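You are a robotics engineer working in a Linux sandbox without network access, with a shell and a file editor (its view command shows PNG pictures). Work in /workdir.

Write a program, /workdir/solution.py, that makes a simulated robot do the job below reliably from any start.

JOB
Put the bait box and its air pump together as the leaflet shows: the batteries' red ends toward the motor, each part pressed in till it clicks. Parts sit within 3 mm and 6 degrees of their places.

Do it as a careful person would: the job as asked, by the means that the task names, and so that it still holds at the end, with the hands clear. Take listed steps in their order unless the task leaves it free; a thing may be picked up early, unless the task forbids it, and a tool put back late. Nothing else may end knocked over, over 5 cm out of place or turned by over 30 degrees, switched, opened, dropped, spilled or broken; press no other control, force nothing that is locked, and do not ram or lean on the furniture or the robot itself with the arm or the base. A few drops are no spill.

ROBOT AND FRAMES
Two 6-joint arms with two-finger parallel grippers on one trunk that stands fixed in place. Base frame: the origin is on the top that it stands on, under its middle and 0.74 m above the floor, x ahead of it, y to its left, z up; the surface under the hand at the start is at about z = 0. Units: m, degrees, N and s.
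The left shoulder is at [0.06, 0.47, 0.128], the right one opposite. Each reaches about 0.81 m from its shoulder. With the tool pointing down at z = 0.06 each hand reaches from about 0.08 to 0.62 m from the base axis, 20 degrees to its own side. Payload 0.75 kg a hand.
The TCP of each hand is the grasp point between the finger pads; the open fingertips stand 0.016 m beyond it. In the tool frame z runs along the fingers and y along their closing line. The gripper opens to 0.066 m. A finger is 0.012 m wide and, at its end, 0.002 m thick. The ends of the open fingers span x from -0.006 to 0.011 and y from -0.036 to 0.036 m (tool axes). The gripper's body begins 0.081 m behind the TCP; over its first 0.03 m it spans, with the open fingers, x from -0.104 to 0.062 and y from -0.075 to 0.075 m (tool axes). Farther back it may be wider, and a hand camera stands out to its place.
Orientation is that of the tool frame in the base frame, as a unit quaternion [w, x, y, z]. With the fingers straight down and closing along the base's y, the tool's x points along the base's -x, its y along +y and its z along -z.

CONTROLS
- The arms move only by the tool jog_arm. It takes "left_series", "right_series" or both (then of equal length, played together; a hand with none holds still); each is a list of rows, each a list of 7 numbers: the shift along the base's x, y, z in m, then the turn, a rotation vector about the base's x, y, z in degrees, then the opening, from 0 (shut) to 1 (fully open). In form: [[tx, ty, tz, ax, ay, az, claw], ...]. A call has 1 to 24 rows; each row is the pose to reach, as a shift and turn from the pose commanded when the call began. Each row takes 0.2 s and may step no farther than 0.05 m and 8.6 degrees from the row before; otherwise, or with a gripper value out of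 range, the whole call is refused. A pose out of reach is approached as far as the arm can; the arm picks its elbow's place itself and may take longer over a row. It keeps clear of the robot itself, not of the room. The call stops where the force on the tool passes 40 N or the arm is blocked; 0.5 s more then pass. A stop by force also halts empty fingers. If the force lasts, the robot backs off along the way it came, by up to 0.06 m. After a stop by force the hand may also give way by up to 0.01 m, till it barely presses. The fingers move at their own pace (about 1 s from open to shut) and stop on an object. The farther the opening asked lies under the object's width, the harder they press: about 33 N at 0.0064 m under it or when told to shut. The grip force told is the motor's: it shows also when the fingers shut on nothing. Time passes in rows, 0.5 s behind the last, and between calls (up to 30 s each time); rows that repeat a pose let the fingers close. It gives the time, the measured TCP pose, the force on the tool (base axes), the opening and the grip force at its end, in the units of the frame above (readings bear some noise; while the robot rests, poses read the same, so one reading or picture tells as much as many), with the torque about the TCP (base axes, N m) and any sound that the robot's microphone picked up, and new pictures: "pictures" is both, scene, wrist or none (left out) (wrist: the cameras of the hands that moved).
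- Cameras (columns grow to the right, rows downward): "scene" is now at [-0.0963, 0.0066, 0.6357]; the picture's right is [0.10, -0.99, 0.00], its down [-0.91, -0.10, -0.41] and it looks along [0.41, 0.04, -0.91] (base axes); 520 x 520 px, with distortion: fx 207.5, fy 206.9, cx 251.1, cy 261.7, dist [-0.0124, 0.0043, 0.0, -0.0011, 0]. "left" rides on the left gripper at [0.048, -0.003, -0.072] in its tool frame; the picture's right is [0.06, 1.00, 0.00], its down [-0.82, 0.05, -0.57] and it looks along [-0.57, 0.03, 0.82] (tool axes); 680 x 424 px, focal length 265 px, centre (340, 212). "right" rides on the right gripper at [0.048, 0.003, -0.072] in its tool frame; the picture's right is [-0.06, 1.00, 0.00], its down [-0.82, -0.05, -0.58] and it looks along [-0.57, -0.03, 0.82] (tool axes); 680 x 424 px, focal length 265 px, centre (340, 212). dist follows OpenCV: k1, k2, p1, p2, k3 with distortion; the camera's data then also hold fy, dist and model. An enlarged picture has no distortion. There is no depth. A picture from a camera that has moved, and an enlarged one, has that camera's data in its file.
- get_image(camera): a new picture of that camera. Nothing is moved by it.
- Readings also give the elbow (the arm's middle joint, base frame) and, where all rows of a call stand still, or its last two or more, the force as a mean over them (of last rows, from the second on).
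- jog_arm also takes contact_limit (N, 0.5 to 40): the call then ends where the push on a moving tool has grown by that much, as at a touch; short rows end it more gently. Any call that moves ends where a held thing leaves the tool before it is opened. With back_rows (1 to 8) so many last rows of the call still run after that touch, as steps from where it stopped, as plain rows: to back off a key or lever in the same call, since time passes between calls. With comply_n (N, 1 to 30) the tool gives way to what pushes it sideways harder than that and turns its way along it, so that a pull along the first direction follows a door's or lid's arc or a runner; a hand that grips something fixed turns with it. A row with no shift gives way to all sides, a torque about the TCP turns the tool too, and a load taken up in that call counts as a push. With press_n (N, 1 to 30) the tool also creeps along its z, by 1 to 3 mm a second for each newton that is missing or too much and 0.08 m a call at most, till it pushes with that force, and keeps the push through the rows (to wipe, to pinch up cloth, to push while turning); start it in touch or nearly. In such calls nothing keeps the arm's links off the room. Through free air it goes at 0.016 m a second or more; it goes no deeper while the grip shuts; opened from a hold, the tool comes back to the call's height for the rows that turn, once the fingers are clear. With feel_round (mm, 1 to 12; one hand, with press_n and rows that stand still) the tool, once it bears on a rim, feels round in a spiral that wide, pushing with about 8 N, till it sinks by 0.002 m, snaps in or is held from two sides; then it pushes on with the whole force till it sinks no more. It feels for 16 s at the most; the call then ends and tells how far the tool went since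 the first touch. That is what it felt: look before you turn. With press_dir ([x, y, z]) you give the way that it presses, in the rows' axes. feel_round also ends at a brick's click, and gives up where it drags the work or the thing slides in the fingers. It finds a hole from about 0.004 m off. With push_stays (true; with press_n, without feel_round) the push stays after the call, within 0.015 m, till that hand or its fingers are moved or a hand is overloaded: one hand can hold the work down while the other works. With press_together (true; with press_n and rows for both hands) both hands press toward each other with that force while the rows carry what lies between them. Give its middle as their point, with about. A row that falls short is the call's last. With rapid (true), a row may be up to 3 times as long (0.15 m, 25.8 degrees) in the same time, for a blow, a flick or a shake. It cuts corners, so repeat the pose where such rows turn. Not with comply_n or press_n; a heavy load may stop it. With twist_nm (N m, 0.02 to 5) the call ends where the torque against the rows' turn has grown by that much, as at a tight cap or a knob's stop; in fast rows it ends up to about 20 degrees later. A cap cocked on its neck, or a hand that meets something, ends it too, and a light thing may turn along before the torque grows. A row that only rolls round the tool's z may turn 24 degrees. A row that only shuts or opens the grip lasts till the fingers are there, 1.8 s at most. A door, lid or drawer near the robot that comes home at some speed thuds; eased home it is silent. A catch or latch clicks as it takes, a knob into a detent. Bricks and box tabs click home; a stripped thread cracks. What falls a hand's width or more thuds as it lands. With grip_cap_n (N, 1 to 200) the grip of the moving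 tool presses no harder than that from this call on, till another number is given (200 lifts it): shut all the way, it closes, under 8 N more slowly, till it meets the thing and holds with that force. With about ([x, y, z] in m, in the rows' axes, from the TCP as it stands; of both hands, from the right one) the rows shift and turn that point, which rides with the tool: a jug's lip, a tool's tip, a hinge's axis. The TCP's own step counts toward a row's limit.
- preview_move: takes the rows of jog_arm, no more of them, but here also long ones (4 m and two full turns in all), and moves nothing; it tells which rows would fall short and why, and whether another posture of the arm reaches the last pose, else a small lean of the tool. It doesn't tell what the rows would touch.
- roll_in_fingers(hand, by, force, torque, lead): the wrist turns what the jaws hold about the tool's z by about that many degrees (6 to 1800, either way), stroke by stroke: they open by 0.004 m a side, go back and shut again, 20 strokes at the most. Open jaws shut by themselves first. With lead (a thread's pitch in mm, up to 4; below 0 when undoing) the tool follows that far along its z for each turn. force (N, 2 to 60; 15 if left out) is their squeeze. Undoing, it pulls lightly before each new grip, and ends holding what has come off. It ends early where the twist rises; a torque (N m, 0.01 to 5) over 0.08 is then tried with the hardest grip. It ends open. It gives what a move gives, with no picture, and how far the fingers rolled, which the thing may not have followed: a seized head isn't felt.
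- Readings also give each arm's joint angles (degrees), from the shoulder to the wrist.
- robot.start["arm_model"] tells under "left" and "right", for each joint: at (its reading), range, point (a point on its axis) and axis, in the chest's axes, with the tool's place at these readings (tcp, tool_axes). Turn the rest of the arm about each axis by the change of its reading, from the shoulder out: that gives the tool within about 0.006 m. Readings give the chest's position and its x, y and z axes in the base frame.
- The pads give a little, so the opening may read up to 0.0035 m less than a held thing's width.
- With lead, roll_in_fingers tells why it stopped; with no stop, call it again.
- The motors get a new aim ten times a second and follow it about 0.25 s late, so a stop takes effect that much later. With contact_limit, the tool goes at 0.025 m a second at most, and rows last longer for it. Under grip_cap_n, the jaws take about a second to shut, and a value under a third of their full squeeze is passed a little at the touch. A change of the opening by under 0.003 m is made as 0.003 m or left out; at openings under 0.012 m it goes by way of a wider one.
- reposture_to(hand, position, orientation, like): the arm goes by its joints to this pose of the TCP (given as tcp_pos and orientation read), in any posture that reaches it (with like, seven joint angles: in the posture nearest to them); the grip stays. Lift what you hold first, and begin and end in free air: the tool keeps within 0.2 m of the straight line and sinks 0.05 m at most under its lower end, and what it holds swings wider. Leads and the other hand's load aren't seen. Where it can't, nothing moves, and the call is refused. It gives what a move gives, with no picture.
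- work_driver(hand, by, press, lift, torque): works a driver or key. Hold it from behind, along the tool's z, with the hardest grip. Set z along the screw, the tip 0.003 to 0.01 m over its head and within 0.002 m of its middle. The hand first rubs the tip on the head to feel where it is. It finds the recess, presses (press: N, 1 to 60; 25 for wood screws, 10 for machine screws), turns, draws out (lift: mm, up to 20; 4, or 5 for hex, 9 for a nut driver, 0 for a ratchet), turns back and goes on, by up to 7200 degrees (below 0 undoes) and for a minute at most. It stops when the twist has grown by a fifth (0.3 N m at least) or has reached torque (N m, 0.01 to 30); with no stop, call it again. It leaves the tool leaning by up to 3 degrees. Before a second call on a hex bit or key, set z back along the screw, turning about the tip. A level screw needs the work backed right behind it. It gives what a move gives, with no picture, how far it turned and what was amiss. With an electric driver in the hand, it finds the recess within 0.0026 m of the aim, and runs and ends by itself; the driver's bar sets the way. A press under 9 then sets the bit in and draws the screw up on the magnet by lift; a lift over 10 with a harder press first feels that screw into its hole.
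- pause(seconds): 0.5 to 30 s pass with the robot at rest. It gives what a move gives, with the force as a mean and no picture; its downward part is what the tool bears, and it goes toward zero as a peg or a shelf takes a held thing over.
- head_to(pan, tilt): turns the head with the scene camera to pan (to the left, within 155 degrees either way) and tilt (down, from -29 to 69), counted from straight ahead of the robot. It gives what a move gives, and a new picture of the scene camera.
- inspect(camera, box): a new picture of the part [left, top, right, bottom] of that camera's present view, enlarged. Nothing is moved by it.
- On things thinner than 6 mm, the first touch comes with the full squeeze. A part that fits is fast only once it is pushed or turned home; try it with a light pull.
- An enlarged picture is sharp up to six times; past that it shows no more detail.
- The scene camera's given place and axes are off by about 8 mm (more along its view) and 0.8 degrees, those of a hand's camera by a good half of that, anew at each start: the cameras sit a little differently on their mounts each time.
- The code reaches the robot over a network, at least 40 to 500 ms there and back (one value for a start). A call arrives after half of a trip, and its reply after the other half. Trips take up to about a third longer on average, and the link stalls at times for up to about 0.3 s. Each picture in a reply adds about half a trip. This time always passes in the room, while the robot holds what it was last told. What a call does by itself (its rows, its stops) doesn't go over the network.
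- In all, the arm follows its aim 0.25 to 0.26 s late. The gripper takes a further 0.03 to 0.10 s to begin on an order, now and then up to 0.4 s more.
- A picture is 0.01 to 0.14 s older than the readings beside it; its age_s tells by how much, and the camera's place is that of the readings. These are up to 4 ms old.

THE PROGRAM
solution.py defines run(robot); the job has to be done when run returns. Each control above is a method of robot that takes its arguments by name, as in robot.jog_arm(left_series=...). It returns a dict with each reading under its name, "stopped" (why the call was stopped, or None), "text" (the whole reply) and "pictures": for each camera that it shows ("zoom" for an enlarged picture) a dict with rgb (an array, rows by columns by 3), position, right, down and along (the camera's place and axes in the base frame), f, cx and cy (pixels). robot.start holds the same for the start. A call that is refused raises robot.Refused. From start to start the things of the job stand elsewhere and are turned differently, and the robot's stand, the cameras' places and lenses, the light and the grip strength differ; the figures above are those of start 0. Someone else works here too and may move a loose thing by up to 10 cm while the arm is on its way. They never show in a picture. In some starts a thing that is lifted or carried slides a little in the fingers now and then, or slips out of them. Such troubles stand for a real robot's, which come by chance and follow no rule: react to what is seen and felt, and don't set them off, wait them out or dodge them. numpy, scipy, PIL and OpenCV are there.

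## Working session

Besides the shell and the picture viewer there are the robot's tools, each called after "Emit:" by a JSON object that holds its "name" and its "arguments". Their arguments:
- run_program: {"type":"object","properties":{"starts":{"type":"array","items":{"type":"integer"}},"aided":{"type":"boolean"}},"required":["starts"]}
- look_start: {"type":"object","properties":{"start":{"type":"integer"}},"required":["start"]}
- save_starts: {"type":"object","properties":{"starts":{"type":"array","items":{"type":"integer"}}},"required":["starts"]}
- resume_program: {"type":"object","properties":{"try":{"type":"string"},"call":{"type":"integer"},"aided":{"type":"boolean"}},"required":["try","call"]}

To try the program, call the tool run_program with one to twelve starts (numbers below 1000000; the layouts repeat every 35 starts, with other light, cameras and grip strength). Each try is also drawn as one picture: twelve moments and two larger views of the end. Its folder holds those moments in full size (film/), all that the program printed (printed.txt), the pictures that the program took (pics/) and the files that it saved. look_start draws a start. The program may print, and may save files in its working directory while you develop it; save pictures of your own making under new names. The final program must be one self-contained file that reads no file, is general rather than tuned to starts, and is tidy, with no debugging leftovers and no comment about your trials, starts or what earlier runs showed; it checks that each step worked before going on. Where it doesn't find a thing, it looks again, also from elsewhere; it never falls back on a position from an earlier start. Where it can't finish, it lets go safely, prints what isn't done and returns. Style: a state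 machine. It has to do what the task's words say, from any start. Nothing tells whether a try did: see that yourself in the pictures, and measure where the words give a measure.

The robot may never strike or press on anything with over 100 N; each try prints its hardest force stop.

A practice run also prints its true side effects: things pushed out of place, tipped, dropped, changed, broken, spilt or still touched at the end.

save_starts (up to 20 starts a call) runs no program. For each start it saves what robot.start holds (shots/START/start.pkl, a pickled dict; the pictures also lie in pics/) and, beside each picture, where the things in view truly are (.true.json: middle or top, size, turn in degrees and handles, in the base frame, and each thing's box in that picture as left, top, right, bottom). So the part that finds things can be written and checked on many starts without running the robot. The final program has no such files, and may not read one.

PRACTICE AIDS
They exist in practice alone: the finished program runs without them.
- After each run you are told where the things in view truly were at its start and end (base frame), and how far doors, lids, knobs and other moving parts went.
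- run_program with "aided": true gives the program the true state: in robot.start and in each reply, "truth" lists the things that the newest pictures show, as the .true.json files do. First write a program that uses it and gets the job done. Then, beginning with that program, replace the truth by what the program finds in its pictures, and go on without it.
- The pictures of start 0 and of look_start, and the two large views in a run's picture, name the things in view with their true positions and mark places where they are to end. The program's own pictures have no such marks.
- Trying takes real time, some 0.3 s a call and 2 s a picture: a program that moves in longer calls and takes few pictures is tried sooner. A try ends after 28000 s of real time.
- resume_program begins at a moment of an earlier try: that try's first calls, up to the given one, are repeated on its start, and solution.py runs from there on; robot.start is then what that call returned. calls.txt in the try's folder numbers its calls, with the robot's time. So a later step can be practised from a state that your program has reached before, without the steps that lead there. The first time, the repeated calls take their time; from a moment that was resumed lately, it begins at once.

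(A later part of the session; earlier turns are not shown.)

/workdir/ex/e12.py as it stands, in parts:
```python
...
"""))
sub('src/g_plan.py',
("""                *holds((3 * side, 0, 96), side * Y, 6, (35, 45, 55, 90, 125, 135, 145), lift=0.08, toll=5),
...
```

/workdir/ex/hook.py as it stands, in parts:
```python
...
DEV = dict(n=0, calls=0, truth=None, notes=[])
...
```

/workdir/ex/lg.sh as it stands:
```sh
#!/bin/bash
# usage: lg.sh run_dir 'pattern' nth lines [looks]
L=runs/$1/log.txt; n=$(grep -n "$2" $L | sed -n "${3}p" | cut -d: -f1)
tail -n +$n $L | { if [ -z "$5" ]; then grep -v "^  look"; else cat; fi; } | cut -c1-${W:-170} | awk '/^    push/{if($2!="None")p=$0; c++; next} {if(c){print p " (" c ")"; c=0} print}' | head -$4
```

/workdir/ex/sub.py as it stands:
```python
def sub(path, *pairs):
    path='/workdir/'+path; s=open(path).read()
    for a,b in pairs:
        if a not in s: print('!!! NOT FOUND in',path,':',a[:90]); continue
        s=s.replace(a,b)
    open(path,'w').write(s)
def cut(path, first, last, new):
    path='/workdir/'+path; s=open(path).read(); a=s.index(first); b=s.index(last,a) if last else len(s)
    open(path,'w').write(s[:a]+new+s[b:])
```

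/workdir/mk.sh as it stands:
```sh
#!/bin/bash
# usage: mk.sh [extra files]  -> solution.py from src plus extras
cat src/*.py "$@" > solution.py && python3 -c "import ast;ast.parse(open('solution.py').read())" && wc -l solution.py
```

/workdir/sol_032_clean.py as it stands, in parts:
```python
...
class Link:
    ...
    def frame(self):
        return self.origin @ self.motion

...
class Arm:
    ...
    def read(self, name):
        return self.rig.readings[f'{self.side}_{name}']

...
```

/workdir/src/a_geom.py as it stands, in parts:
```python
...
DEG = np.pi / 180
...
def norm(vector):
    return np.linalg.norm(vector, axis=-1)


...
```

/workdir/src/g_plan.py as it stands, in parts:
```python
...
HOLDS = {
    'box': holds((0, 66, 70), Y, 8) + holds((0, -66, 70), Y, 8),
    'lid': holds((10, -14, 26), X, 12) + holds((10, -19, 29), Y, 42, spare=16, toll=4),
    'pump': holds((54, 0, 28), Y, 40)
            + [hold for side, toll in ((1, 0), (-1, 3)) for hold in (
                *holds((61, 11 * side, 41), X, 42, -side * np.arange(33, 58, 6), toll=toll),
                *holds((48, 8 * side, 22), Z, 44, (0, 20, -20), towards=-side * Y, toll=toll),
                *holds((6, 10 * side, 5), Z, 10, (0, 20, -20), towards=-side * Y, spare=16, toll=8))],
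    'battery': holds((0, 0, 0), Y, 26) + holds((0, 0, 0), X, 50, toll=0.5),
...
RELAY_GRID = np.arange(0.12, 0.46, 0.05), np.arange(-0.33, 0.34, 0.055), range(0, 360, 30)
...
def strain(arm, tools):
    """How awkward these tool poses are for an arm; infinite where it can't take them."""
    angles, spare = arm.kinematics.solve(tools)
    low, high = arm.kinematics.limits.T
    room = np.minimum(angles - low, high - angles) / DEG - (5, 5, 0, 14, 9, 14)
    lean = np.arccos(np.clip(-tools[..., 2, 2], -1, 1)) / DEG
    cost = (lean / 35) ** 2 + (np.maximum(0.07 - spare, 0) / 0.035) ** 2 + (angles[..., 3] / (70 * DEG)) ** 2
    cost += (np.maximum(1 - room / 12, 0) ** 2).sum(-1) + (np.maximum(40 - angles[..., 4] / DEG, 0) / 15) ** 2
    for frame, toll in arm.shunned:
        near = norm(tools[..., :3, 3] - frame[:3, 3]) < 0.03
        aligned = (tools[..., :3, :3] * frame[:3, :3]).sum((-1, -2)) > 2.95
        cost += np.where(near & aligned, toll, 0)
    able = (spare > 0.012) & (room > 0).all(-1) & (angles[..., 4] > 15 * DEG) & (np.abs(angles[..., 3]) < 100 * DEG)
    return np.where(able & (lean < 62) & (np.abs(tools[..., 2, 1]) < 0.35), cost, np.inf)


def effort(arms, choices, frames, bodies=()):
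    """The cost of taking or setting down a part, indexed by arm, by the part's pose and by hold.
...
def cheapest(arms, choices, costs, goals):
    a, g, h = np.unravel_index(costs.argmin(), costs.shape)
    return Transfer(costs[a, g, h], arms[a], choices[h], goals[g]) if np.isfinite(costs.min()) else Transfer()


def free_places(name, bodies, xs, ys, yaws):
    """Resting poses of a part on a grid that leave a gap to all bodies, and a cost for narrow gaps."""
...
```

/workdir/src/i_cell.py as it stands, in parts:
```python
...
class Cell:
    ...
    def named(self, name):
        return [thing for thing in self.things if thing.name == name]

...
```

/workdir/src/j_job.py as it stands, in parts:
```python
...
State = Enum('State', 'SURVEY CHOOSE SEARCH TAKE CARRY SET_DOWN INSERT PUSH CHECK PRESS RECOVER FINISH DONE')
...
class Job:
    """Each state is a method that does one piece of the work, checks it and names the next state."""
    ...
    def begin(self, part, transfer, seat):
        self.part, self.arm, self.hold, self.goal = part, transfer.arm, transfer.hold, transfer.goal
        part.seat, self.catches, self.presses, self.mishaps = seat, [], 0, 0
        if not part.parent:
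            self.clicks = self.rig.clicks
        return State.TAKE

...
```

```bash
cd /workdir && python3 - <<'EOF'
exec(open('ex/sub.py').read())
sub('src/g_plan.py',("""    lean = np.arccos(np.clip(-tools[..., 2, 2], -1, 1)) / DEG
""","""    lean, slant = np.arccos(np.clip(-tools[..., 2, 2], -1, 1)) / DEG, np.abs(tools[..., 2, 1])
"""),
("return np.where(able & (lean < 62) & (np.abs(tools[..., 2, 1]) < 0.35), cost, np.inf)","return np.where(able & (lean < 62) & (slant < 0.6), cost + 12 * (slant > 0.35), np.inf)"))
EOF
(OMP_NUM_THREADS=1 timeout 560 python3 ex/plan3.py 0 $(seq 0 24) > /tmp/p3.txt 2>&1 &); OMP_NUM_THREADS=1 timeout 500 python3 ex/plan6.py 0 1 2 3 4 5 6 7 8 9; sleep 200; cat /tmp/p3.txt
```

```text
runs/034_start25/o080.pkl r31-l21
runs/034_start169/o213.pkl r30-r18
0 fail 1/20 r0 r4 l4 X r3 r1 l4 l4 r1 r1 r1 r1 r3 r15-r2 r0 r0 r1 r2 r14 r5
90 fail 0/30 r24-r17 r25-r15 r22-r1 r27-l21 r18-l1 r18-l1 r18 r24-r18 r21 r27-r17 r27-r17 r27-r17 r17 r17 r19 r24-r15 r24-r15 r28-r18 r21-r2 r21-r2 r21-r2 l21-l9 r19-r0 r22-r2 r21-r0 r25-l23 r24-l23 r24-r18 r25-r18 r30-r18
-90 fail 0/10 r40-r0 r52-r38 r46-l42 r42-r2 r42 r42-r1 r52-r41 r46-r41 r40-r0 r46-l38
60 fail 0/10 r25-r15 r16-l1 r28-r18 r23 r24-r18 r23 r15-r2 r15-r0 r19-r0 r29-r18
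 0 ok   lidL1:0 pumR15:5 batR0:1 batL2:4 covL5:2 pipR0:2 pluR14:1 lid(0.19,0.01,-178) 6s
 1 ok   lidL0:0 pumL21:5 batR0~1 batL3:2 batR17~2 batL4:2 covL0:1 pipR11:4 pluL0:1 lid(0.27,0.05,-11) 13s
 2 ok   lidL0:0 pumR18:4 batR7:4 batR5~1 batR3:2 covL2:1 pipR1:2 pluL1:1 lid(0.26,0.04,-123) 11s
 3 ok   boxL14~0(49,0) lidL1:0 pumR17:4 batR3:5 batL5:5 covL0:1 pipR5:4 pluL30:1 lid(0.15,0.10,-165) 16s
 4 ok   boxL1~0(125,51) lidL0:0 pumR24~0 pumR18:4 batR3:2 batR3:3 covL1:1 pipR1:1 pluL12:1 lid(0.20,0.02,-105) 10s
 5 ok   lidL2:1 pumR17:5 batR1:1 batR26~6 batR0:1 covL4~0 covR1:1 pipR0:1 pluL22:2 lid(0.30,-0.04,176) 11s
 6 ok   lidL2:1 pumR22~4 pumR2:0 batL5:2 batL4:3 covL5:2 pipR7:2 pluL0:1 lid(0.34,0.02,-95) 7s
 7 ok   lidL2:1 pumR21~4 pumR2:0 batL9:5 batL18~2 batL5:2 covL2:1 pipR3:1 pluR28:2 lid(0.29,-0.01,-88) 9s
 8 ok   lidL5:2 pumR24~0 pumL23:5 batR3:2 batR1:2 covL3:1 pipR3:1 pluL35:1 lid(0.22,-0.06,-36) 9s
 9 ok   lidL1:0 pumR24~0 pumR18:5 batR0:2 batR0:3 covL2:2 pipR4:2 pluL0:1 lid(0.21,0.05,163) 8s
10 ok   lidL0:0 pumR19~4 pumR1:0 batR1:1 batR7:4 covL1:1 pipR6:2 pluL0:1 lid(0.17,-0.00,-86) 6s
11 ok   lidL0:0 pumR18~4 pumL0:0 batL0:2 batR0~1 batL1:1 covL0:1 pipR11:4 pluL1:1 lid(0.20,0.11,-17) 13s
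12 ok   boxR15~0(22,21) lidL1:0 pumR17:4 batR0:1 batR14~2 batR2:2 covL0:2 pipR1:2 pluR35:2 lid(0.20,0.02,-165) 24s
13 ok   lidL1:0 pumR25~0 pumR17:5 batR0:1 batR0:4 covL7:3 pipR0:4 pluL21:1 lid(0.19,0.00,180) 16s
14 ok   lidL0:0 pumR25~0 pumL21:4 batL5:2 batR5~1 batL0:1 covL1:1 pipR11:4 pluL0:1 lid(0.20,0.10,-20) 13s
15 ok   lidL2:1 pumR17~6 pumR2:0 batR2:2 batR18~3 batL1:2 covL5:1 pipR3:2 pluR34:2 lid(0.30,0.00,-90) 8s
16 ok   lidL0~0 lidR6:2 pumR24~0 pumR19~4 pumR0:0 batR2:2 batR2:3 covL1~0 covR5:2 pipR2:1 pluR14:1 lid(0.40,-0.08,-106) 11s
17 ok   lidL0:1 pumR27~1 pumR18~4 pumR1:0 batR1:1 batR1~1 batR3:2 covL0:1 pipR1:1 pluL0:1 lid(0.18,-0.01,-86) 8s
18 ok   boxL15~0(59,-6) lidL2:1 pumR25~0 pumR15:5 batL5:2 batL7~3 batR3:2 covL5:2 pipR0:1 pluL0:1 lid(0.27,-0.03,-105) 18s
19 ok   boxL0~0(160,69) lidL2:0 pumR19:4 batR1:1 batR3:2 covL5:2 pipR3:1 pluL0:1 lid(0.22,-0.03,-120) 9s
20 ok   lidL4:0 pumR24~0 pumL21:5 batR5:3 batL15~2 batL1:1 covL0:1 pipR6:2 pluL54:1 lid(0.25,0.00,2) 11s
21 ok   lidL5:1 pumR25~0 pumL21:4 batR0~1 batL1:1 batR5~1 batL5:2 covL4:1 pipR7:3 pluL45:1 lid(0.32,-0.00,-12) 22s
22 ok   boxL1~0(97,-33) lidL1:0 pumR25~0 pumL21:4 batL3:3 batL5:3 covL0:1 pipR6:2 pluL0:1 lid(0.15,0.10,-45) 10s
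23 ok   lidL9:2 pumL21:5 batR1:1 batR1:1 covL5:2 pipR3:1 pluL5:1 lid(0.23,-0.07,-15) 6s
24 ok   lidL1:0 pumR25~0 pumR18:4 batR5~2 batR2:2 batR18~3 batR2:3 covL0:3 pipR1:2 pluL41:1 lid(0.27,0.04,-152) 16s
```

```bash
cd /workdir && cat ex/force.py; cat > ex/force2.py <<'EOF'


# ===== practice only: take the pump by its plate first, and stop once it is seated
_choose = Job.choose
PLATE = [hold for hold in HOLDS['pump'] if hold.width < 0.02]
def choose(self):
    pump = self.cell.named('pump')[0]
    if pump.seated: return State.FINISH
    if self.cell.lid.seated and not DEV.get('forced'):
        DEV['forced'] = True
        arms, bodies = self.rig.arms, self.cell.bodies(pump)
        places, tolls = free_places('pump', bodies, *RELAY_GRID)
        places = places[norm(places[:, :3, 3] - pump.frame[:3, 3]) < 0.12][::3]
        transfer = cheapest(arms, PLATE, effort(arms, PLATE, [pump.frame], bodies) + effort(arms, PLATE, places, bodies), places)
        if transfer.arm: return self.begin(pump, transfer, None)
    return _choose(self)
Job.choose = choose
EOF
./mk.sh ex/hook.py ex/force2.py
```

```text
for _name in ('lid', 'cover'):
    for _k, _hold in enumerate(HOLDS[_name]): _hold.toll = 6 * (_k < 14)
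2318 solution.py
```

Emit:
{"name": "run_program", "arguments": {"starts": [173,175,176,177], "aided": true}}

```text
start 173: the program ran to its end; ended at 260 s after 212 calls; force stops 0; side effects: none; picture: runs/035_start173/film.png
truly, at the start (base frame, m): bait box middle [0.292, -0.02, 0.043], turned 170.0 degrees; bait box lid middle [0.151, 0.235, 0.019], turned -99.0 degrees; air pump middle [0.11, -0.228, 0.02], turned -144.0 degrees; battery middle [0.34, -0.346, 0.013], turned -36.0 degrees; battery middle [0.426, -0.233, 0.013], turned -43.0 degrees; battery cover middle [0.304, 0.431, 0.017], turned 108.0 degrees; air pipe middle [0.32, -0.276, 0.077], turned -87.0 degrees; hatch plug middle [0.337, 0.307, 0.015], turned -129.0 degrees; parts stand middle [0.282, -0.228, 0.025], turned -87.0 degrees
truly, at the end (base frame, m): bait box middle [0.294, -0.021, 0.043], turned 170.0 degrees; bait box lid middle [0.294, -0.021, 0.097], turned 169.0 degrees; air pump middle [0.287, -0.058, 0.12], turned 170.0 degrees; battery middle [0.34, -0.346, 0.013], turned -36.0 degrees; battery middle [0.426, -0.233, 0.013], turned -43.0 degrees; battery cover middle [0.304, 0.431, 0.017], turned 108.0 degrees; air pipe middle [0.32, -0.276, 0.077], turned -87.0 degrees; hatch plug middle [0.337, 0.307, 0.015], turned -129.0 degrees; parts stand middle [0.282, -0.228, 0.025], turned -87.0 degrees
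Not clicked in: battery, battery, cover, pipe, plug. Last trouble: None.
| lid(l2) | pump(r31) set_down | pump(r30) set_down | pump(r15) refit+ finish calls 212

start 175: the program ran to its end; ended at 291 s after 235 calls; force stops 0; side effects: none; picture: runs/035_start175/film.png
truly, at the start (base frame, m): bait box middle [0.191, 0.009, 0.043], turned -178.0 degrees; bait box lid middle [0.264, 0.24, 0.019], turned -22.0 degrees; air pump middle [0.132, -0.223, 0.02], turned 55.0 degrees; battery middle [0.365, 0.028, 0.013], turned 72.0 degrees; battery middle [0.313, -0.292, 0.013], turned 130.0 degrees; battery cover middle [0.503, 0.295, 0.017], turned -48.0 degrees; air pipe middle [0.464, -0.286, 0.077], turned -91.0 degrees; hatch plug middle [0.448, -0.051, 0.015], turned 121.0 degrees; parts stand middle [0.43, -0.235, 0.025], turned -91.0 degrees
truly, at the end (base frame, m): bait box middle [0.19, 0.009, 0.043], turned -178.0 degrees; bait box lid middle [0.19, 0.009, 0.097], turned 2.0 degrees; air pump middle [0.188, 0.047, 0.12], turned 2.0 degrees; battery middle [0.365, 0.028, 0.013], turned 72.0 degrees; battery middle [0.313, -0.292, 0.013], turned 130.0 degrees; battery cover middle [0.503, 0.295, 0.017], turned -48.0 degrees; air pipe middle [0.464, -0.286, 0.077], turned -91.0 degrees; hatch plug middle [0.448, -0.051, 0.015], turned 121.0 degrees; parts stand middle [0.43, -0.235, 0.025], turned -91.0 degrees
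Not clicked in: battery, battery, cover, pipe, plug. Last trouble: the pump did not go home.
| lid(l4) | pump(r31) set_down | pump(r30) set_down | pump(l17) press finish calls 235

start 176: the program ran to its end; ended at 229 s after 192 calls; force stops 0; side effects: none; picture: runs/035_start176/film.png
truly, at the start (base frame, m): bait box middle [0.268, 0.05, 0.043], turned 169.0 degrees; bait box lid middle [0.134, 0.281, 0.019], turned 13.0 degrees; air pump middle [0.106, -0.173, 0.02], turned 136.0 degrees; battery middle [0.266, -0.082, 0.013], turned -34.0 degrees; battery middle [0.336, -0.116, 0.013], turned -77.0 degrees; battery cover middle [0.354, 0.352, 0.017], turned 32.0 degrees; air pipe middle [0.316, -0.302, 0.077], turned -75.0 degrees; hatch plug middle [0.093, -0.019, 0.015], turned 103.0 degrees; bait box leaflet middle [0.532, 0.021, 0.133], turned -88.0 degrees; parts stand middle [0.269, -0.263, 0.025], turned -75.0 degrees
truly, at the end (base frame, m): bait box middle [0.267, 0.049, 0.043], turned 170.0 degrees; bait box lid middle [0.267, 0.049, 0.097], turned -10.0 degrees; air pump middle [0.274, 0.087, 0.12], turned -10.0 degrees; battery middle [0.266, -0.082, 0.013], turned -34.0 degrees; battery middle [0.336, -0.116, 0.013], turned -77.0 degrees; battery cover middle [0.354, 0.352, 0.017], turned 32.0 degrees; air pipe middle [0.316, -0.302, 0.077], turned -75.0 degrees; hatch plug middle [0.093, -0.019, 0.015], turned 103.0 degrees; parts stand middle [0.269, -0.263, 0.025], turned -75.0 degrees
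Not clicked in: battery, battery, cover, pipe, plug. Last trouble: the pump did not go home.
| lid(l0) | pump(r30) !the right arm stopped in row 5 (right hand): the held thing left the t! recover search | pump(l21) press finish calls 192

start 177: the program ran to its end; ended at 207 s after 161 calls; force stops 0; side effects: none; picture: runs/035_start177/film.png
truly, at the start (base frame, m): bait box middle [0.255, 0.043, 0.043], turned -123.0 degrees; bait box lid middle [0.277, 0.313, 0.019], turned 39.0 degrees; air pump middle [0.189, -0.204, 0.02], turned -88.0 degrees; battery middle [0.462, -0.261, 0.013], turned -22.0 degrees; battery middle [0.42, -0.035, 0.013], turned 109.0 degrees; battery cover middle [0.479, 0.332, 0.017], turned 2.0 degrees; air pipe middle [0.361, -0.23, 0.077], turned -92.0 degrees; hatch plug middle [0.467, 0.22, 0.015], turned -70.0 degrees; parts stand middle [0.328, -0.178, 0.025], turned -92.0 degrees; bait box leaflet middle [0.645, 0.032, 0.133], turned -88.0 degrees
truly, at the end (base frame, m): bait box middle [0.255, 0.043, 0.043], turned -123.0 degrees; bait box lid middle [0.255, 0.043, 0.097], turned -123.0 degrees; air pump middle [0.287, 0.022, 0.12], turned -123.0 degrees; battery middle [0.462, -0.261, 0.013], turned -22.0 degrees; battery middle [0.42, -0.035, 0.013], turned 109.0 degrees; battery cover middle [0.479, 0.332, 0.017], turned 2.0 degrees; air pipe middle [0.361, -0.23, 0.077], turned -92.0 degrees; hatch plug middle [0.467, 0.22, 0.015], turned -70.0 degrees; parts stand middle [0.328, -0.178, 0.025], turned -92.0 degrees
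Not clicked in: battery, battery, cover, pipe, plug. Last trouble: the right arm stopped in row 4 (right hand): the held thing left the tool; the commanded pose is now the measured one.
| lid(l0) | pump(r30) !the right arm stopped in row 4 (right hand): the held thing left the t! recover search | pump(r1) finish calls 161
```

```bash
cd /workdir && for s in 173 176 177; do echo "### $s"; W=170 ex/lg.sh 035_start$s '== TAKE pump' 1 24; done
```

```text
### 173
== TAKE pump right call 88 t 109 
  hold 31 from [ 128 -251   20]/[  35 -106 -107] to [ 120 -275   20]/[ 88 -24 -24] table
  settle 2 [ 0.2  0.5 15.7  0.2 -0.  -0.3] -> [ 0.1 -1.4 -1.4 -0.2  0.  -0.4]
  settle 2 [ 0.2 -1.4 18.6 -0.2  0.  -0.4] -> [-0.2 -0.5 -0.6  0.   0.  -0.2]
== CARRY pump right call 107 t 135 
== SET_DOWN pump right call 111 t 150 
  settle 1 [-0.7  1.5 52.8 -1.5  1.4  0.3] -> [-0.4 -0.   0.2  0.  -0.2 -0.3]
    push 5.7 [ 0.   0.5 -0.6  0.2 -0.1  0.2] [-1.5, -3.8, 24.2] 0.0093 (7)
  TRUTH bait box [293 -21  43] y170 t0; bait box lid [293 -21  97] y170 t0; air pump [ 105 -298   20] y-30 t90; battery [ 340 -346   13] y-36 t0; battery [ 426 -233   13]
== CHOOSE pump right call 126 t 162 
== TAKE pump right call 126 t 162 
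  hold 30 from [ 120 -275   20]/[ 88 -23 -23] to [ 120 -165   20]/[ 69 -69 -69] table
  settle 1 [ 0.6 -0.5 14.5 -0.1  0.1  0.2] -> [ 0.   0.4  0.4  0.2 -0.3 -0.1]
  settle 1 [ 0.   0.4 20.4  0.2 -0.3 -0.1] -> [-0.9 -0.   0.5  0.2  0.  -0.2]
== CARRY pump right call 141 t 183 
== SET_DOWN pump right call 143 t 187 
  settle 1 [-0.1 -0.3 50.  -0.7 -0.9  0.1] -> [ 0.   1.5  1.9  0.4 -0.1  0.1]
    push 6 [ 1.   0.3 -1.2  0.2 -0.1  0.2] [-0.9, -1.6, 16.4] 0.0093 (8)
  TRUTH bait box [293 -21  43] y170 t0; bait box lid [293 -21  97] y170 t0; air pump [  93 -164   20] y-90 t90; battery [ 340 -346   13] y-36 t0; battery [ 426 -233   13]
== CHOOSE pump right call 159 t 200 
== TAKE pump right call 159 t 200 
  hold 15 from [ 121 -165   20]/[ 69 -69 -69] to [287 -57  91]/[  0   0 170] seat
  settle 1 [-11.9   0.6   8.3   0.1  -0.   -0.2] -> [-0.3  0.7  0.1 -0.2  0.1  0. ]
  settle 1 [-17.1   0.7  11.1  -0.2   0.1   0. ] -> [ 0.5 -0.8 -0.4  0.3 -0.2  0.1]
### 176
== TAKE pump right call 86 t 98 
  hold 30 from [  90 -189   20]/[ 41 101 101] to [ 120 -275   20]/[52 91 91] table
  settle 1 [-1.   0.1 15.9 -0.  -0.  -0.3] -> [-1.   0.1  0.   0.1 -0.1 -0.1]
  settle 1 [-1.   0.1 20.   0.1 -0.1 -0.1] -> [ 0.2 -0.   0.7  0.1  0.1  0.3]
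  call 99 t117 {} stopped: stopped in row 5 (right hand): the held thing left the tool; the commanded pose is now the measured one {'stopped in row 5 (right hand)': 'the 
  TROUBLE the right arm stopped in row 5 (right hand): the held thing left the tool; the commanded pose is now the measured one
== RECOVER pump right call 99 t 117 
== SEARCH pump right call 102 t 121 
  locate pump False 5.6s
  locate pump [  91 -191   20]/[ 40 102 102] 2.8s
  TRUTH bait box [268  50  43] y169 t0; bait box lid [268  50  97] y-11 t0; air pump [ 107 -174   20] y138 t90; battery [266 -82  13] y-34 t0; battery [ 336 -116   13] y-
== CHOOSE pump right call 107 t 130 
== TAKE pump left call 107 t 130 
  hold 21 from [  91 -191   20]/[ 40 102 102] to [280  90  92]/[  0   0 -11] seat
  settle 1 [ 6.2  8.7 10.   0.2 -0.  -0.2] -> [ 1.  -0.4 -0.4  0.1 -0.   0.1]
  settle 1 [ 9.5  8.9 15.1  0.1 -0.   0.1] -> [-0.3  0.   0.5  0.1 -0.1 -0. ]
== CARRY pump left call 122 t 153 
  misfit [ 0.4 -5.1 75.4] [-4.6  0.8 -1.5] in hand [ 0.2  1.3 -0.3  6.9  0.4 -0.6] w 0.0411
== INSERT pump left call 128 t 166 
  settle 2 [-0.1 -4.9 57.7 -4.3  1.7 -1.5] -> [-1.   0.  -1.4  0.1 -0.   0.1]
  misfit [-0.7  0.1 14.2] [ 0.2 -0.1  0.1] in hand [ 0.2  1.4 -0.3  6.8  0.3 -0.5] w 0.0411
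  settle 2 [-0.7  0.2  6.3  0.2 -0.1  0.1] -> [-0.3  0.3 -0.1 -0.1  0.  -0.1]
    push 1.3 [ 0.6 -0.1 -0.1  0.1  0.3  0.1] [3.1, 0.0, 6.0] 0.0411 (5)
  misfit [ 0.7 -0.2  0.9] [0.1 0.4 0.1] in hand [ 0.2  1.5 -0.2  6.6  0.3 -0.5] w 0.0411
### 177
== TAKE pump right call 79 t 99 
  hold 30 from [ 215 -200   20]/[ 70 -68 -68] to [ 170 -110   20]/[ 88 -24 -24] table
  settle 1 [-1.   0.5 15.8 -0.2 -0.1  0.2] -> [-0.8 -0.1 -0.4  0.2 -0.2 -0.1]
  settle 2 [-0.7 -0.1 19.6  0.2 -0.2 -0.1] -> [ 1.  -0.  -0.  -0.2  0.1  0.1]
== CARRY pump right call 96 t 125 
  call 98 t128 {} stopped: stopped in row 4 (right hand): the held thing left the tool; the commanded pose is now the measured one {'stopped in row 4 (right hand)': 'the 
  TROUBLE the right arm stopped in row 4 (right hand): the held thing left the tool; the commanded pose is now the measured one
== RECOVER pump right call 98 t 128 
== SEARCH pump right call 101 t 132 
  locate pump False 4.3s
  locate pump [ 240 -155    0]/[  0   0 -75] 2.5s
  TRUTH bait box [255  43  43] y-123 t0; bait box lid [255  43  97] y-123 t0; air pump [ 241 -158   28] y-75 t0; battery [ 462 -261   13] y-22 t0; battery [420 -35  13] y
== CHOOSE pump right call 106 t 141 
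== TAKE pump right call 106 t 141 
  hold 1 from [ 240 -155    0]/[  0   0 -75] to [286  25  92]/[   0    0 -123] seat
  settle 1 [ 0.  -0.8 15.4 -0.2 -0.3 -0.1] -> [-0.2 -0.4  0.1 -0.1 -0.2 -0.1]
  settle 4 [-0.2 -0.4 20.1 -0.1 -0.2 -0.1] -> [-0.5  0.2  1.1  0.1 -0.   0.4]
== CARRY pump right call 123 t 164 
  misfit [-4.2  0.4 56.4] [ 1.2 -2.9  0.1] in hand [-1.1 -0.   2.7  0.2  2.6  0.3] w 0.0392
== INSERT pump right call 127 t 170 
  settle 2 [ 2.6  3.4 40.  -3.1  0.5  0.1] -> [ 0.8 -0.3 -1.5  0.1  0.1  0. ]
  misfit [-0.2  1.1 15.1] [-0.  -0.1  0. ] in hand [-1.1  0.   2.7  0.1  2.6  0.3] w 0.0392
  settle 2 [ 1.1 -0.4  7.1 -0.   0.1  0. ] -> [-0.3 -0.1  0.3  0.2 -0.1 -0.1]
    push 4.7 [ 0.1  0.3 -0.4  0.2 -0.2 -0. ] [3.2, 7.6, 12.2] 0.0392 (7)
```

```bash
cd /workdir && sed -i 's/spare=16, toll=8))\]/spare=16, toll=15))]/' src/g_plan.py && diff -r src_bak_032 src; ./mk.sh && python3 ex/lint.py; ./mk.sh ex/hook.py
```

```text
diff -r src_bak_032/c_parts.py src/c_parts.py
5c5
<     """A black end wall of a battery bay with its low side walls."""
---
>     """A black end wall of a battery bay with its contact and its low side walls."""
6a7
>             block(OTHER, (x - 1.7, x + 1.7), (-5, 5), (18, 30.2), traced=False),
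20a22
>              *(block(OTHER, (x - 22, x + 22), (-9.5, 9.5), (10, 10.2), traced=False) for x in (5.5, -49.5)),
diff -r src_bak_032/g_plan.py src/g_plan.py
52,53c52,56
<     'pump': holds((54, 0, 28), Y, 40) + holds((61, 11, 41), X, 42, (-33, -39, -45, -51, -57))
<             + holds((48, 8, 22), Z, 44, (0, 20, -20), towards=-Y),
---
>     'pump': holds((54, 0, 28), Y, 40)
>             + [hold for side, toll in ((1, 0), (-1, 3)) for hold in (
>                 *holds((61, 11 * side, 41), X, 42, -side * np.arange(33, 58, 6), toll=toll),
>                 *holds((48, 8 * side, 22), Z, 44, (0, 20, -20), towards=-side * Y, toll=toll),
>                 *holds((6, 10 * side, 5), Z, 10, (0, 20, -20), towards=-side * Y, spare=16, toll=15))],
76c79,80
< RESTS = {'pump': [pose(), pose(0.02 * Z, turn(90 * DEG * X))], 'battery': [pose(0.013 * Z)],
---
> RESTS = {'pump': [pose(), *(pose(0.02 * Z, turn(side * 90 * DEG * X)) for side in (1, -1))],
>          'battery': [pose(0.013 * Z)],
114c118
<     lean = np.arccos(np.clip(-tools[..., 2, 2], -1, 1)) / DEG
---
>     lean, slant = np.arccos(np.clip(-tools[..., 2, 2], -1, 1)) / DEG, np.abs(tools[..., 2, 1])
122c126
<     return np.where(able & (lean < 62) & (np.abs(tools[..., 2, 1]) < 0.35), cost, np.inf)
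---
>     return np.where(able & (lean < 62) & (slant < 0.6), cost + 12 * (slant > 0.35), np.inf)
diff -r src_bak_032/h_find.py src/h_find.py
47c47
<         """The middles and the bounds of the largest patches."""
---
>         """The middles and the masks of the largest patches."""
49c49
<         stats, middles = (table[1:] for table in cv2.connectedComponentsWithStats(closed)[2:])
---
>         _, labels, stats, middles = cv2.connectedComponentsWithStats(closed)
52c52
<         return [(middles[k] * self.stride, (stats[k, :2], stats[k, :2] + stats[k, 2:4])) for k in np.argsort(-areas)[:4]
---
>         return [(middles[k] * self.stride, np.uint8(labels == k)) for k in 1 + np.argsort(-areas[1:])[:4]
55,56c55,59
<     def slide(self, frame, pixel, maps, bounds):
<         """Draw the bodies at a pixel and slide the drawing over a patch; gives the best score and its pixel."""
---
>     def slide(self, frame, pixel, maps, patch):
>         """Draw the bodies at a pixel and slide the drawing over a patch; gives the best score and its pixel.
> 
>         The colours have to agree within the drawing and to end at its rim, and it should cover all of a vivid patch.
>         """
64c67
<         corner, end = bounds[0] - (last - first), bounds[1] + (last - first)
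---
>         corner, size = np.reshape(cv2.boundingRect(patch), (2, 2)) + np.outer((-1, 2), last - first)
67c70
<             part = cv2.warpAffine(np.float32(image), np.c_[np.eye(2), -corner], tuple(map(int, end - corner)))
---
>             part = cv2.warpAffine(np.float32(image), np.c_[np.eye(2), -corner], tuple(map(int, size)))
74a78,79
>         if self.main.colour in VIVID:
>             scores -= (1 - overlap(patch, drawn != NOTHING) / patch.sum()) / 3
84c89
<         result = []
---
>         result, few = [], 2 + len(self.rests) // 400
86c91
<             for middle, bounds in self.patches(maps[self.main.colour]):
---
>             for middle, patch in self.patches(maps[self.main.colour]):
88,89c93,94
<                 for count in (12, 6, 4):
<                     trials = [(*self.slide(rest, pixel, maps, bounds), rest) for _, pixel, rest in trials]
---
>                 for count in (6 * few, 3 * few, 2 * few):
>                     trials = [(*self.slide(rest, pixel, maps, patch), rest) for _, pixel, rest in trials]
diff -r src_bak_032/i_cell.py src/i_cell.py
4a5,10
> def leaning(name, rolls, pitches):
>     """Poses in which a part is tilted by these angles and touches the table."""
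>     frames = [pose(axes=turn(pitch * DEG * Y) @ turn(roll * DEG * X)) for roll in rolls for pitch in pitches]
>     return [shifted(frame, -Body(name, SHAPES[name], frame).corners()[:, 2].min() * Z) for frame in frames]
> 
> 
8c14
<     'pump': turned([*RESTS['pump'], pose(0.02 * Z, turn(-90 * DEG * X))]),
---
>     'pump': turned(RESTS['pump'], range(0, 360, 6)),
13a20,21
> LEANING = {'pump': turned(leaning('pump', range(-120, 121, 20), (0, 25, -25)), range(0, 360, 8)),
>            'lid': turned(leaning('lid', range(-45, 46, 15), range(-45, 46, 15)))}
138a147,157
>     def locate_leaning(self, part, view):
>         """Look for a part that has come to rest on an edge or against something."""
>         view.frame, others = view.camera.frame, self.bodies()
>         fits = [fit([part.body.at(frame)], frame, np.linalg.inv(2 * ASTRAY), [view], others)
>                 for _, frame in Search(view, [part.body.at(pose())], LEANING[part.name], others).sightings()]
>         best = max(fits, key=lambda result: result.share * result.length, default=None)
>         if best and best.length > 0.3:
>             part.hang(None, best.frame, ASTRAY)
>             part.found = bool(self.rig.measure(part, part.body, view, others, share=0.75, search=False))
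>             part.doubted = False
> 
166a186,189
>         for view in views:
>             for part in self.missing():
>                 if part.name in LEANING:
>                     self.locate_leaning(part, view)
diff -r src_bak_032/j_job.py src/j_job.py
246c246,247
<             return State.FINISH
---
>             cell.lose(part)
>             return State.SEARCH
2168 solution.py
unused arg outline hollow
unused arg hit eye
unused def survey
unused def choose
unused def set_down
unused def insert
unused def check
unused def press
unused def recover
unused constants []
2301 solution.py
```

Emit:
{"name": "run_program", "arguments": {"starts": [178,179,180,181,182,183,184,185,186,187,188,189], "aided": true}}

```text
start 178: the program ran to its end; ended at 786 s after 609 calls; force stops 0; side effects: none; picture: runs/036_start178/film.png
truly, at the start (base frame, m): bait box middle [0.171, 0.145, 0.043], turned 15.0 degrees; bait box lid middle [0.316, 0.411, 0.019], turned 131.0 degrees; air pump middle [0.144, -0.232, 0.02], turned -109.0 degrees; battery middle [0.156, -0.02, 0.013], turned 73.0 degrees; battery middle [0.374, -0.072, 0.013], turned 9.0 degrees; battery cover middle [0.364, 0.202, 0.017], turned -25.0 degrees; air pipe middle [0.364, -0.225, 0.077], turned -71.0 degrees; hatch plug middle [0.282, -0.007, 0.015], turned 77.0 degrees; parts stand middle [0.314, -0.189, 0.025], turned -71.0 degrees; bait box leaflet middle [0.554, 0.0, 0.133], turned -91.0 degrees
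truly, at the end (base frame, m): bait box middle [0.149, 0.093, 0.043], turned 17.0 degrees; bait box lid middle [0.149, 0.093, 0.097], turned -163.0 degrees; air pump middle [0.16, 0.056, 0.12], turned -163.0 degrees; battery cover middle [0.181, 0.063, 0.119], turned -163.0 degrees; air pipe middle [0.092, 0.071, 0.094], turned -163.0 degrees; hatch plug middle [0.191, 0.133, 0.1], turned -55.0 degrees; parts stand middle [0.315, -0.189, 0.025], turned -71.0 degrees
All parts are clicked in.
| box(l14) set_down | lid(l1) | pump(r17) | battery(r3) | battery(r8) set_down | battery(l0) | cover(l1) catch33 | pipe(r5) catch71 | plug(l1) finish calls 609

start 179: the program ran to its end; ended at 585 s after 549 calls; force stops 0; side effects: none; picture: runs/036_start179/film.png
truly, at the start (base frame, m): bait box middle [0.32, 0.063, 0.043], turned 24.0 degrees; bait box lid middle [0.245, 0.298, 0.019], turned -97.0 degrees; air pump middle [0.218, -0.19, 0.02], turned -35.0 degrees; battery middle [0.227, -0.341, 0.013], turned 131.0 degrees; battery middle [0.372, -0.098, 0.013], turned -106.0 degrees; battery cover middle [0.464, 0.266, 0.017], turned -169.0 degrees; air pipe middle [0.436, -0.302, 0.077], turned -93.0 degrees; parts stand middle [0.403, -0.251, 0.025], turned -93.0 degrees; bait box leaflet middle [0.579, -0.015, 0.133], turned -90.0 degrees
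truly, at the end (base frame, m): bait box middle [0.26, 0.046, 0.043], turned 24.0 degrees; bait box lid middle [0.26, 0.046, 0.097], turned -156.0 degrees; air pump middle [0.276, 0.012, 0.12], turned -156.0 degrees; battery cover middle [0.296, 0.021, 0.119], turned -156.0 degrees; air pipe middle [0.207, 0.018, 0.094], turned -156.0 degrees; hatch plug middle [0.297, 0.091, 0.1], turned 154.0 degrees; parts stand middle [0.402, -0.252, 0.025], turned -92.0 degrees
All parts are clicked in.
| box(l1) refit-x3 !the box has moved! recover search | lid(l1) | pump(r25) set_down | pump(r18) press | battery(r2)x2 | cover(l1) | pipe(r1) | plug(l15) finish calls 549

start 180: the program ran to its end; ended at 895 s after 599 calls; force stops 0; side effects: none; picture: runs/036_start180/film.png
truly, at the start (base frame, m): bait box middle [0.305, -0.041, 0.043], turned -4.0 degrees; bait box lid middle [0.137, 0.2, 0.019], turned -108.0 degrees; air pump middle [0.082, -0.161, 0.02], turned 29.0 degrees; battery middle [0.23, -0.219, 0.013], turned 111.0 degrees; battery middle [0.467, -0.093, 0.013], turned -175.0 degrees; battery cover middle [0.575, 0.292, 0.017], turned 36.0 degrees; air pipe middle [0.406, -0.307, 0.077], turned -107.0 degrees; hatch plug middle [0.34, 0.162, 0.015], turned -15.0 degrees; parts stand middle [0.386, -0.249, 0.025], turned -107.0 degrees; bait box leaflet middle [0.633, -0.066, 0.133], turned -94.0 degrees
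truly, at the end (base frame, m): bait box middle [0.306, -0.043, 0.043], turned -3.0 degrees; bait box lid middle [0.306, -0.043, 0.097], turned 177.0 degrees; air pump middle [0.304, -0.081, 0.12], turned 177.0 degrees; battery cover middle [0.326, -0.083, 0.119], turned -3.0 degrees; air pipe middle [0.245, -0.044, 0.094], turned 177.0 degrees; hatch plug middle [0.359, -0.02, 0.1], turned -167.0 degrees; parts stand middle [0.384, -0.251, 0.025], turned -106.0 degrees
All parts are clicked in.
| lid(l2) | pump(r17) press | battery(r1) | battery(r26) set_down | battery(r0) | cover(l1) set_down | cover(r4) | pipe(r0) catch11 | plug(l12) finish calls 599

start 181: the program ran to its end; ended at 629 s after 596 calls; force stops 0; side effects: none; picture: runs/036_start181/film.png
truly, at the start (base frame, m): bait box middle [0.337, 0.016, 0.043], turned 85.0 degrees; bait box lid middle [0.221, 0.273, 0.019], turned 147.0 degrees; air pump middle [0.239, -0.216, 0.02], turned -170.0 degrees; battery middle [0.152, -0.109, 0.013], turned -89.0 degrees; battery middle [0.499, 0.144, 0.013], turned -4.0 degrees; battery cover middle [0.442, 0.437, 0.017], turned 144.0 degrees; air pipe middle [0.466, -0.261, 0.077], turned -69.0 degrees; hatch plug middle [0.419, 0.248, 0.015], turned 85.0 degrees; parts stand middle [0.414, -0.227, 0.025], turned -69.0 degrees; bait box leaflet middle [0.649, 0.04, 0.133], turned -90.0 degrees
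truly, at the end (base frame, m): bait box middle [0.337, 0.012, 0.043], turned 85.0 degrees; bait box lid middle [0.337, 0.012, 0.097], turned -95.0 degrees; air pump middle [0.374, 0.009, 0.12], turned -95.0 degrees; battery cover middle [0.376, 0.031, 0.119], turned -95.0 degrees; air pipe middle [0.336, -0.049, 0.094], turned -96.0 degrees; hatch plug middle [0.315, 0.066, 0.1], turned -101.0 degrees; parts stand middle [0.415, -0.226, 0.025], turned -68.0 degrees
All parts are clicked in.
| lid(l2) refit+ | pump(r22) set_down | pump(r2) press | battery(l5) | battery(r2) catch19 | cover(l5) | pipe(r7) | plug(l30) finish calls 596

start 182: the program ran to its end; ended at 828 s after 633 calls; force stops 0; side effects: none; picture: runs/036_start182/film.png
truly, at the start (base frame, m): bait box middle [0.293, -0.008, 0.043], turned -88.0 degrees; bait box lid middle [0.278, 0.303, 0.019], turned 94.0 degrees; air pump middle [0.172, -0.208, 0.02], turned 23.0 degrees; battery middle [0.164, -0.015, 0.013], turned -55.0 degrees; battery middle [0.466, 0.051, 0.013], turned 44.0 degrees; battery cover middle [0.459, 0.198, 0.017], turned -175.0 degrees; air pipe middle [0.407, -0.238, 0.077], turned -62.0 degrees; hatch plug middle [0.492, -0.029, 0.015], turned 76.0 degrees; parts stand middle [0.353, -0.211, 0.025], turned -62.0 degrees; bait box leaflet middle [0.65, 0.039, 0.133], turned -92.0 degrees
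truly, at the end (base frame, m): bait box middle [0.291, -0.009, 0.043], turned -87.0 degrees; bait box lid middle [0.291, -0.009, 0.097], turned -87.0 degrees; air pump middle [0.329, -0.007, 0.12], turned -87.0 degrees; battery cover middle [0.328, 0.015, 0.119], turned 93.0 degrees; air pipe middle [0.299, -0.07, 0.094], turned -87.0 degrees; hatch plug middle [0.262, 0.042, 0.1], turned 110.0 degrees; parts stand middle [0.354, -0.21, 0.025], turned -61.0 degrees
All parts are clicked in.
| lid(l2) | pump(r21) set_down | pump(r3) press | battery(l9) | battery(l18) set_down refit+ | battery(l5) !the left arm stopped in row 5 (left hand): the held thing left the too! recover search | battery(l4) !the left arm stopped in row 5 (left hand): the held thing left the too! recover search | battery(l1) | cover(l5) | pipe(r3) | plug(r48) finish calls 633

start 183: the program ran to its end; ended at 643 s after 537 calls; force stops 0; side effects: none; picture: runs/036_start183/film.png
truly, at the start (base frame, m): bait box middle [0.217, -0.062, 0.043], turned 144.0 degrees; bait box lid middle [0.207, 0.217, 0.019], turned -23.0 degrees; air pump middle [0.211, -0.273, 0.02], turned 171.0 degrees; battery middle [0.498, -0.138, 0.013], turned -27.0 degrees; battery middle [0.439, -0.065, 0.013], turned -156.0 degrees; battery cover middle [0.521, 0.218, 0.017], turned 175.0 degrees; air pipe middle [0.443, -0.351, 0.077], turned -96.0 degrees; hatch plug middle [0.461, 0.09, 0.015], turned -83.0 degrees; parts stand middle [0.414, -0.298, 0.025], turned -96.0 degrees
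truly, at the end (base frame, m): bait box middle [0.215, -0.06, 0.043], turned 143.0 degrees; bait box lid middle [0.215, -0.06, 0.097], turned -37.0 degrees; air pump middle [0.238, -0.03, 0.12], turned -37.0 degrees; battery cover middle [0.221, -0.017, 0.119], turned 143.0 degrees; air pipe middle [0.267, -0.094, 0.094], turned -37.0 degrees; hatch plug middle [0.158, -0.05, 0.1], turned -119.0 degrees; parts stand middle [0.414, -0.298, 0.025], turned -96.0 degrees
All parts are clicked in.
| lid(l5) | pump(r25) !the right arm stopped in row 5 (right hand): the held thing left the t! recover search | pump(r24) refit-x2 search | pump(r30) set_down | pump(l23) | battery(r3) | battery(r1) | cover(l4) | pipe(r3) | plug(l35) finish calls 537

start 184: the program ran to its end; ended at 587 s after 540 calls; force stops 0; side effects: none; picture: runs/036_start184/film.png
truly, at the start (base frame, m): bait box middle [0.214, 0.046, 0.043], turned 163.0 degrees; bait box lid middle [0.569, 0.378, 0.019], turned 8.0 degrees; air pump middle [0.219, -0.122, 0.02], turned -162.0 degrees; battery middle [0.285, -0.405, 0.013], turned 4.0 degrees; battery middle [0.455, -0.084, 0.013], turned -51.0 degrees; battery cover middle [0.43, 0.052, 0.017], turned 77.0 degrees; air pipe middle [0.415, -0.288, 0.077], turned -108.0 degrees; hatch plug middle [0.324, 0.187, 0.015], turned 175.0 degrees; parts stand middle [0.396, -0.229, 0.025], turned -108.0 degrees; bait box leaflet middle [0.649, 0.04, 0.133], turned -90.0 degrees
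truly, at the end (base frame, m): bait box middle [0.214, 0.043, 0.043], turned 163.0 degrees; bait box lid middle [0.214, 0.043, 0.097], turned 163.0 degrees; air pump middle [0.202, 0.007, 0.12], turned 163.0 degrees; battery cover middle [0.223, 0.0, 0.119], turned 163.0 degrees; air pipe middle [0.154, 0.057, 0.094], turned 162.0 degrees; hatch plug middle [0.271, 0.053, 0.1], turned -171.0 degrees; parts stand middle [0.398, -0.229, 0.025], turned -107.0 degrees
All parts are clicked in.
| lid(l1) | pump(r24) !the right arm stopped in row 5 (right hand): the held thing left the t! recover search | pump(r25) set_down | pump(r18) refit+ | battery(r0)x2 | cover(l2) catch19 | pipe(r4) refit+ | plug(l20) finish calls 540

start 185: the program ran to its end; ended at 1457 s after 1002 calls; force stops 0; side effects: none; picture: runs/036_start185/film.png
truly, at the start (base frame, m): bait box middle [0.175, -0.002, 0.043], turned -86.0 degrees; bait box lid middle [0.396, 0.105, 0.019], turned 78.0 degrees; air pump middle [0.123, -0.225, 0.02], turned 54.0 degrees; battery middle [0.373, -0.325, 0.013], turned -98.0 degrees; battery middle [0.404, -0.242, 0.013], turned 159.0 degrees; battery cover middle [0.513, 0.267, 0.017], turned 175.0 degrees; air pipe middle [0.468, -0.168, 0.077], turned -80.0 degrees; hatch plug middle [0.401, 0.404, 0.015], turned 164.0 degrees; parts stand middle [0.424, -0.125, 0.025], turned -80.0 degrees
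truly, at the end (base frame, m): bait box middle [0.173, -0.008, 0.043], turned -87.0 degrees; bait box lid middle [0.173, -0.008, 0.097], turned -87.0 degrees; air pump middle [0.211, -0.006, 0.12], turned -87.0 degrees; battery cover middle [0.21, 0.016, 0.119], turned 94.0 degrees; air pipe middle [0.187, -0.068, 0.093], turned -87.0 degrees; hatch plug middle [0.401, 0.404, 0.015], turned 164.0 degrees; parts stand middle [0.425, -0.126, 0.025], turned -79.0 degrees
Not clicked in: pipe, plug. Last trouble: the pipe is not found.
search | lid(l0) | pump(r19) set_down | pump(r1) press | battery(r1) refit-x2 | battery(r7) search refit-x6 | battery(r1) | cover(l0) | pipe(r6) refit-x2 !the pipe is not seen in the hand! recover catch58 refit- refit+ refit-x2 catch63 refit-x2 !the pipe is not seen in the hand! recover refit-x2 !the pipe is not seen in the hand! recover refit-x2 !the pipe is not seen in the hand! recover refit-x2 !the pipe is not seen in the hand! recover set_down searchx8 finish calls 1002

start 186: the program ran to its end; ended at 889 s after 617 calls; force stops 0; side effects: none; picture: runs/036_start186/film.png
truly, at the start (base frame, m): bait box middle [0.203, 0.109, 0.043], turned -18.0 degrees; bait box lid middle [0.477, 0.46, 0.019], turned 153.0 degrees; air pump middle [0.174, -0.336, 0.02], turned 142.0 degrees; battery middle [0.134, -0.063, 0.013], turned -78.0 degrees; battery middle [0.315, -0.082, 0.013], turned -157.0 degrees; battery cover middle [0.421, 0.174, 0.017], turned 41.0 degrees; air pipe middle [0.393, -0.296, 0.077], turned -112.0 degrees; hatch plug middle [0.357, 0.286, 0.015], turned -121.0 degrees; parts stand middle [0.38, -0.236, 0.025], turned -112.0 degrees; bait box leaflet middle [0.632, 0.069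, 0.133], turned -86.0 degrees
truly, at the end (base frame, m): bait box middle [0.203, 0.109, 0.043], turned -16.0 degrees; bait box lid middle [0.203, 0.109, 0.097], turned -16.0 degrees; air pump middle [0.214, 0.145, 0.12], turned -15.0 degrees; battery cover middle [0.192, 0.151, 0.119], turned -15.0 degrees; air pipe middle [0.264, 0.097, 0.094], turned -14.0 degrees; hatch plug middle [0.146, 0.098, 0.1], turned -77.0 degrees; parts stand middle [0.379, -0.237, 0.025], turned -112.0 degrees
All parts are clicked in.
| lid(l0) | pump(r18) !the right arm stopped in row 5 (right hand): the held thing left the t! recover search | pump(r24) set_down | pump(l21) | battery(l0) | battery(r0) !the right arm stopped in row 5 (right hand): the held thing left the t! recover search | battery(r1) set_down | battery(l1) | cover(l0) catch19 | pipe(r11) refit-x2 !the pipe is not seen in the hand! recover | plug(l30) finish calls 617

start 187: the program ran to its end; ended at 819 s after 567 calls; force stops 0; side effects: none; picture: runs/036_start187/film.png
truly, at the start (base frame, m): bait box middle [0.222, 0.022, 0.043], turned -7.0 degrees; bait box lid middle [0.176, 0.257, 0.019], turned 66.0 degrees; air pump middle [0.22, -0.244, 0.02], turned 85.0 degrees; battery middle [0.391, -0.121, 0.013], turned 171.0 degrees; battery middle [0.251, -0.107, 0.013], turned 32.0 degrees; battery cover middle [0.411, 0.128, 0.017], turned -152.0 degrees; air pipe middle [0.449, -0.294, 0.077], turned -71.0 degrees; hatch plug middle [0.43, -0.041, 0.015], turned 75.0 degrees; parts stand middle [0.399, -0.258, 0.025], turned -71.0 degrees
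truly, at the end (base frame, m): bait box middle [0.196, 0.027, 0.043], turned 16.0 degrees; bait box lid middle [0.196, 0.027, 0.097], turned -164.0 degrees; air pump middle [0.206, -0.009, 0.12], turned -164.0 degrees; battery cover middle [0.227, -0.003, 0.119], turned 16.0 degrees; air pipe middle [0.139, 0.007, 0.094], turned -164.0 degrees; hatch plug middle [0.239, 0.067, 0.1], turned 91.0 degrees; parts stand middle [0.4, -0.258, 0.025], turned -70.0 degrees
All parts are clicked in.
| box(r14) set_down | lid(l1) | pump(r17) press | battery(r0) | battery(r14) set_down refit- refit+ | battery(r2) !the right arm stopped in row 5 (right hand): the held thing left the t! recover search | battery(r0) | cover(l0) | pipe(r1) | plug(r2) finish calls 567

start 188: the program ran to its end; ended at 782 s after 534 calls; force stops 0; side effects: none; picture: runs/036_start188/film.png
truly, at the start (base frame, m): bait box middle [0.193, 0.001, 0.043], turned 0.0 degrees; bait box lid middle [0.254, 0.228, 0.019], turned 74.0 degrees; air pump middle [0.152, -0.161, 0.02], turned -21.0 degrees; battery middle [0.258, -0.288, 0.013], turned -48.0 degrees; battery middle [0.338, 0.029, 0.013], turned 175.0 degrees; battery cover middle [0.445, -0.017, 0.017], turned 142.0 degrees; air pipe middle [0.455, -0.205, 0.077], turned -79.0 degrees; hatch plug middle [0.425, 0.12, 0.015], turned 111.0 degrees; parts stand middle [0.411, -0.163, 0.025], turned -79.0 degrees; bait box leaflet middle [0.649, 0.04, 0.133], turned -90.0 degrees
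truly, at the end (base frame, m): bait box middle [0.193, -0.001, 0.043], turned 0.0 degrees; bait box lid middle [0.193, -0.001, 0.097], turned -180.0 degrees; air pump middle [0.193, -0.039, 0.12], turned -179.0 degrees; battery cover middle [0.215, -0.039, 0.119], turned -179.0 degrees; air pipe middle [0.131, -0.006, 0.094], turned -179.0 degrees; hatch plug middle [0.244, 0.025, 0.1], turned 172.0 degrees; parts stand middle [0.413, -0.163, 0.025], turned -79.0 degrees
All parts are clicked in.
| lid(l1) | pump(r25) refit-x2 search | pump(r25) set_down | pump(r17) | battery(r1) refit-x2 | battery(r0) | cover(l7) refit- catch26 | pipe(r0) | plug(l30) finish calls 534

start 189: the program ran to its end; ended at 548 s after 542 calls; force stops 0; side effects: none; picture: runs/036_start189/film.png
truly, at the start (base frame, m): bait box middle [0.197, 0.097, 0.043], turned 160.0 degrees; bait box lid middle [0.269, 0.344, 0.019], turned -12.0 degrees; air pump middle [0.32, -0.35, 0.02], turned 47.0 degrees; battery middle [0.415, -0.225, 0.013], turned 65.0 degrees; battery middle [0.406, 0.026, 0.013], turned -89.0 degrees; battery cover middle [0.504, 0.321, 0.017], turned 173.0 degrees; air pipe middle [0.324, -0.172, 0.077], turned -64.0 degrees; hatch plug middle [0.408, 0.143, 0.015], turned 74.0 degrees; parts stand middle [0.27, -0.143, 0.025], turned -63.0 degrees; bait box leaflet middle [0.655, 0.02, 0.133], turned -89.0 degrees
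truly, at the end (base frame, m): bait box middle [0.193, 0.096, 0.043], turned 160.0 degrees; bait box lid middle [0.193, 0.096, 0.097], turned -20.0 degrees; air pump middle [0.206, 0.132, 0.12], turned -20.0 degrees; battery cover middle [0.186, 0.139, 0.119], turned 160.0 degrees; air pipe middle [0.252, 0.079, 0.094], turned -19.0 degrees; hatch plug middle [0.135, 0.09, 0.1], turned 143.0 degrees; parts stand middle [0.27, -0.144, 0.025], turned -63.0 degrees
All parts are clicked in.
| lid(l1) | pump(r25) set_down | pump(l21) | battery(l5) | battery(r5) set_down | battery(l0) | cover(l1) | pipe(r11) | plug(l20) finish calls 542
```

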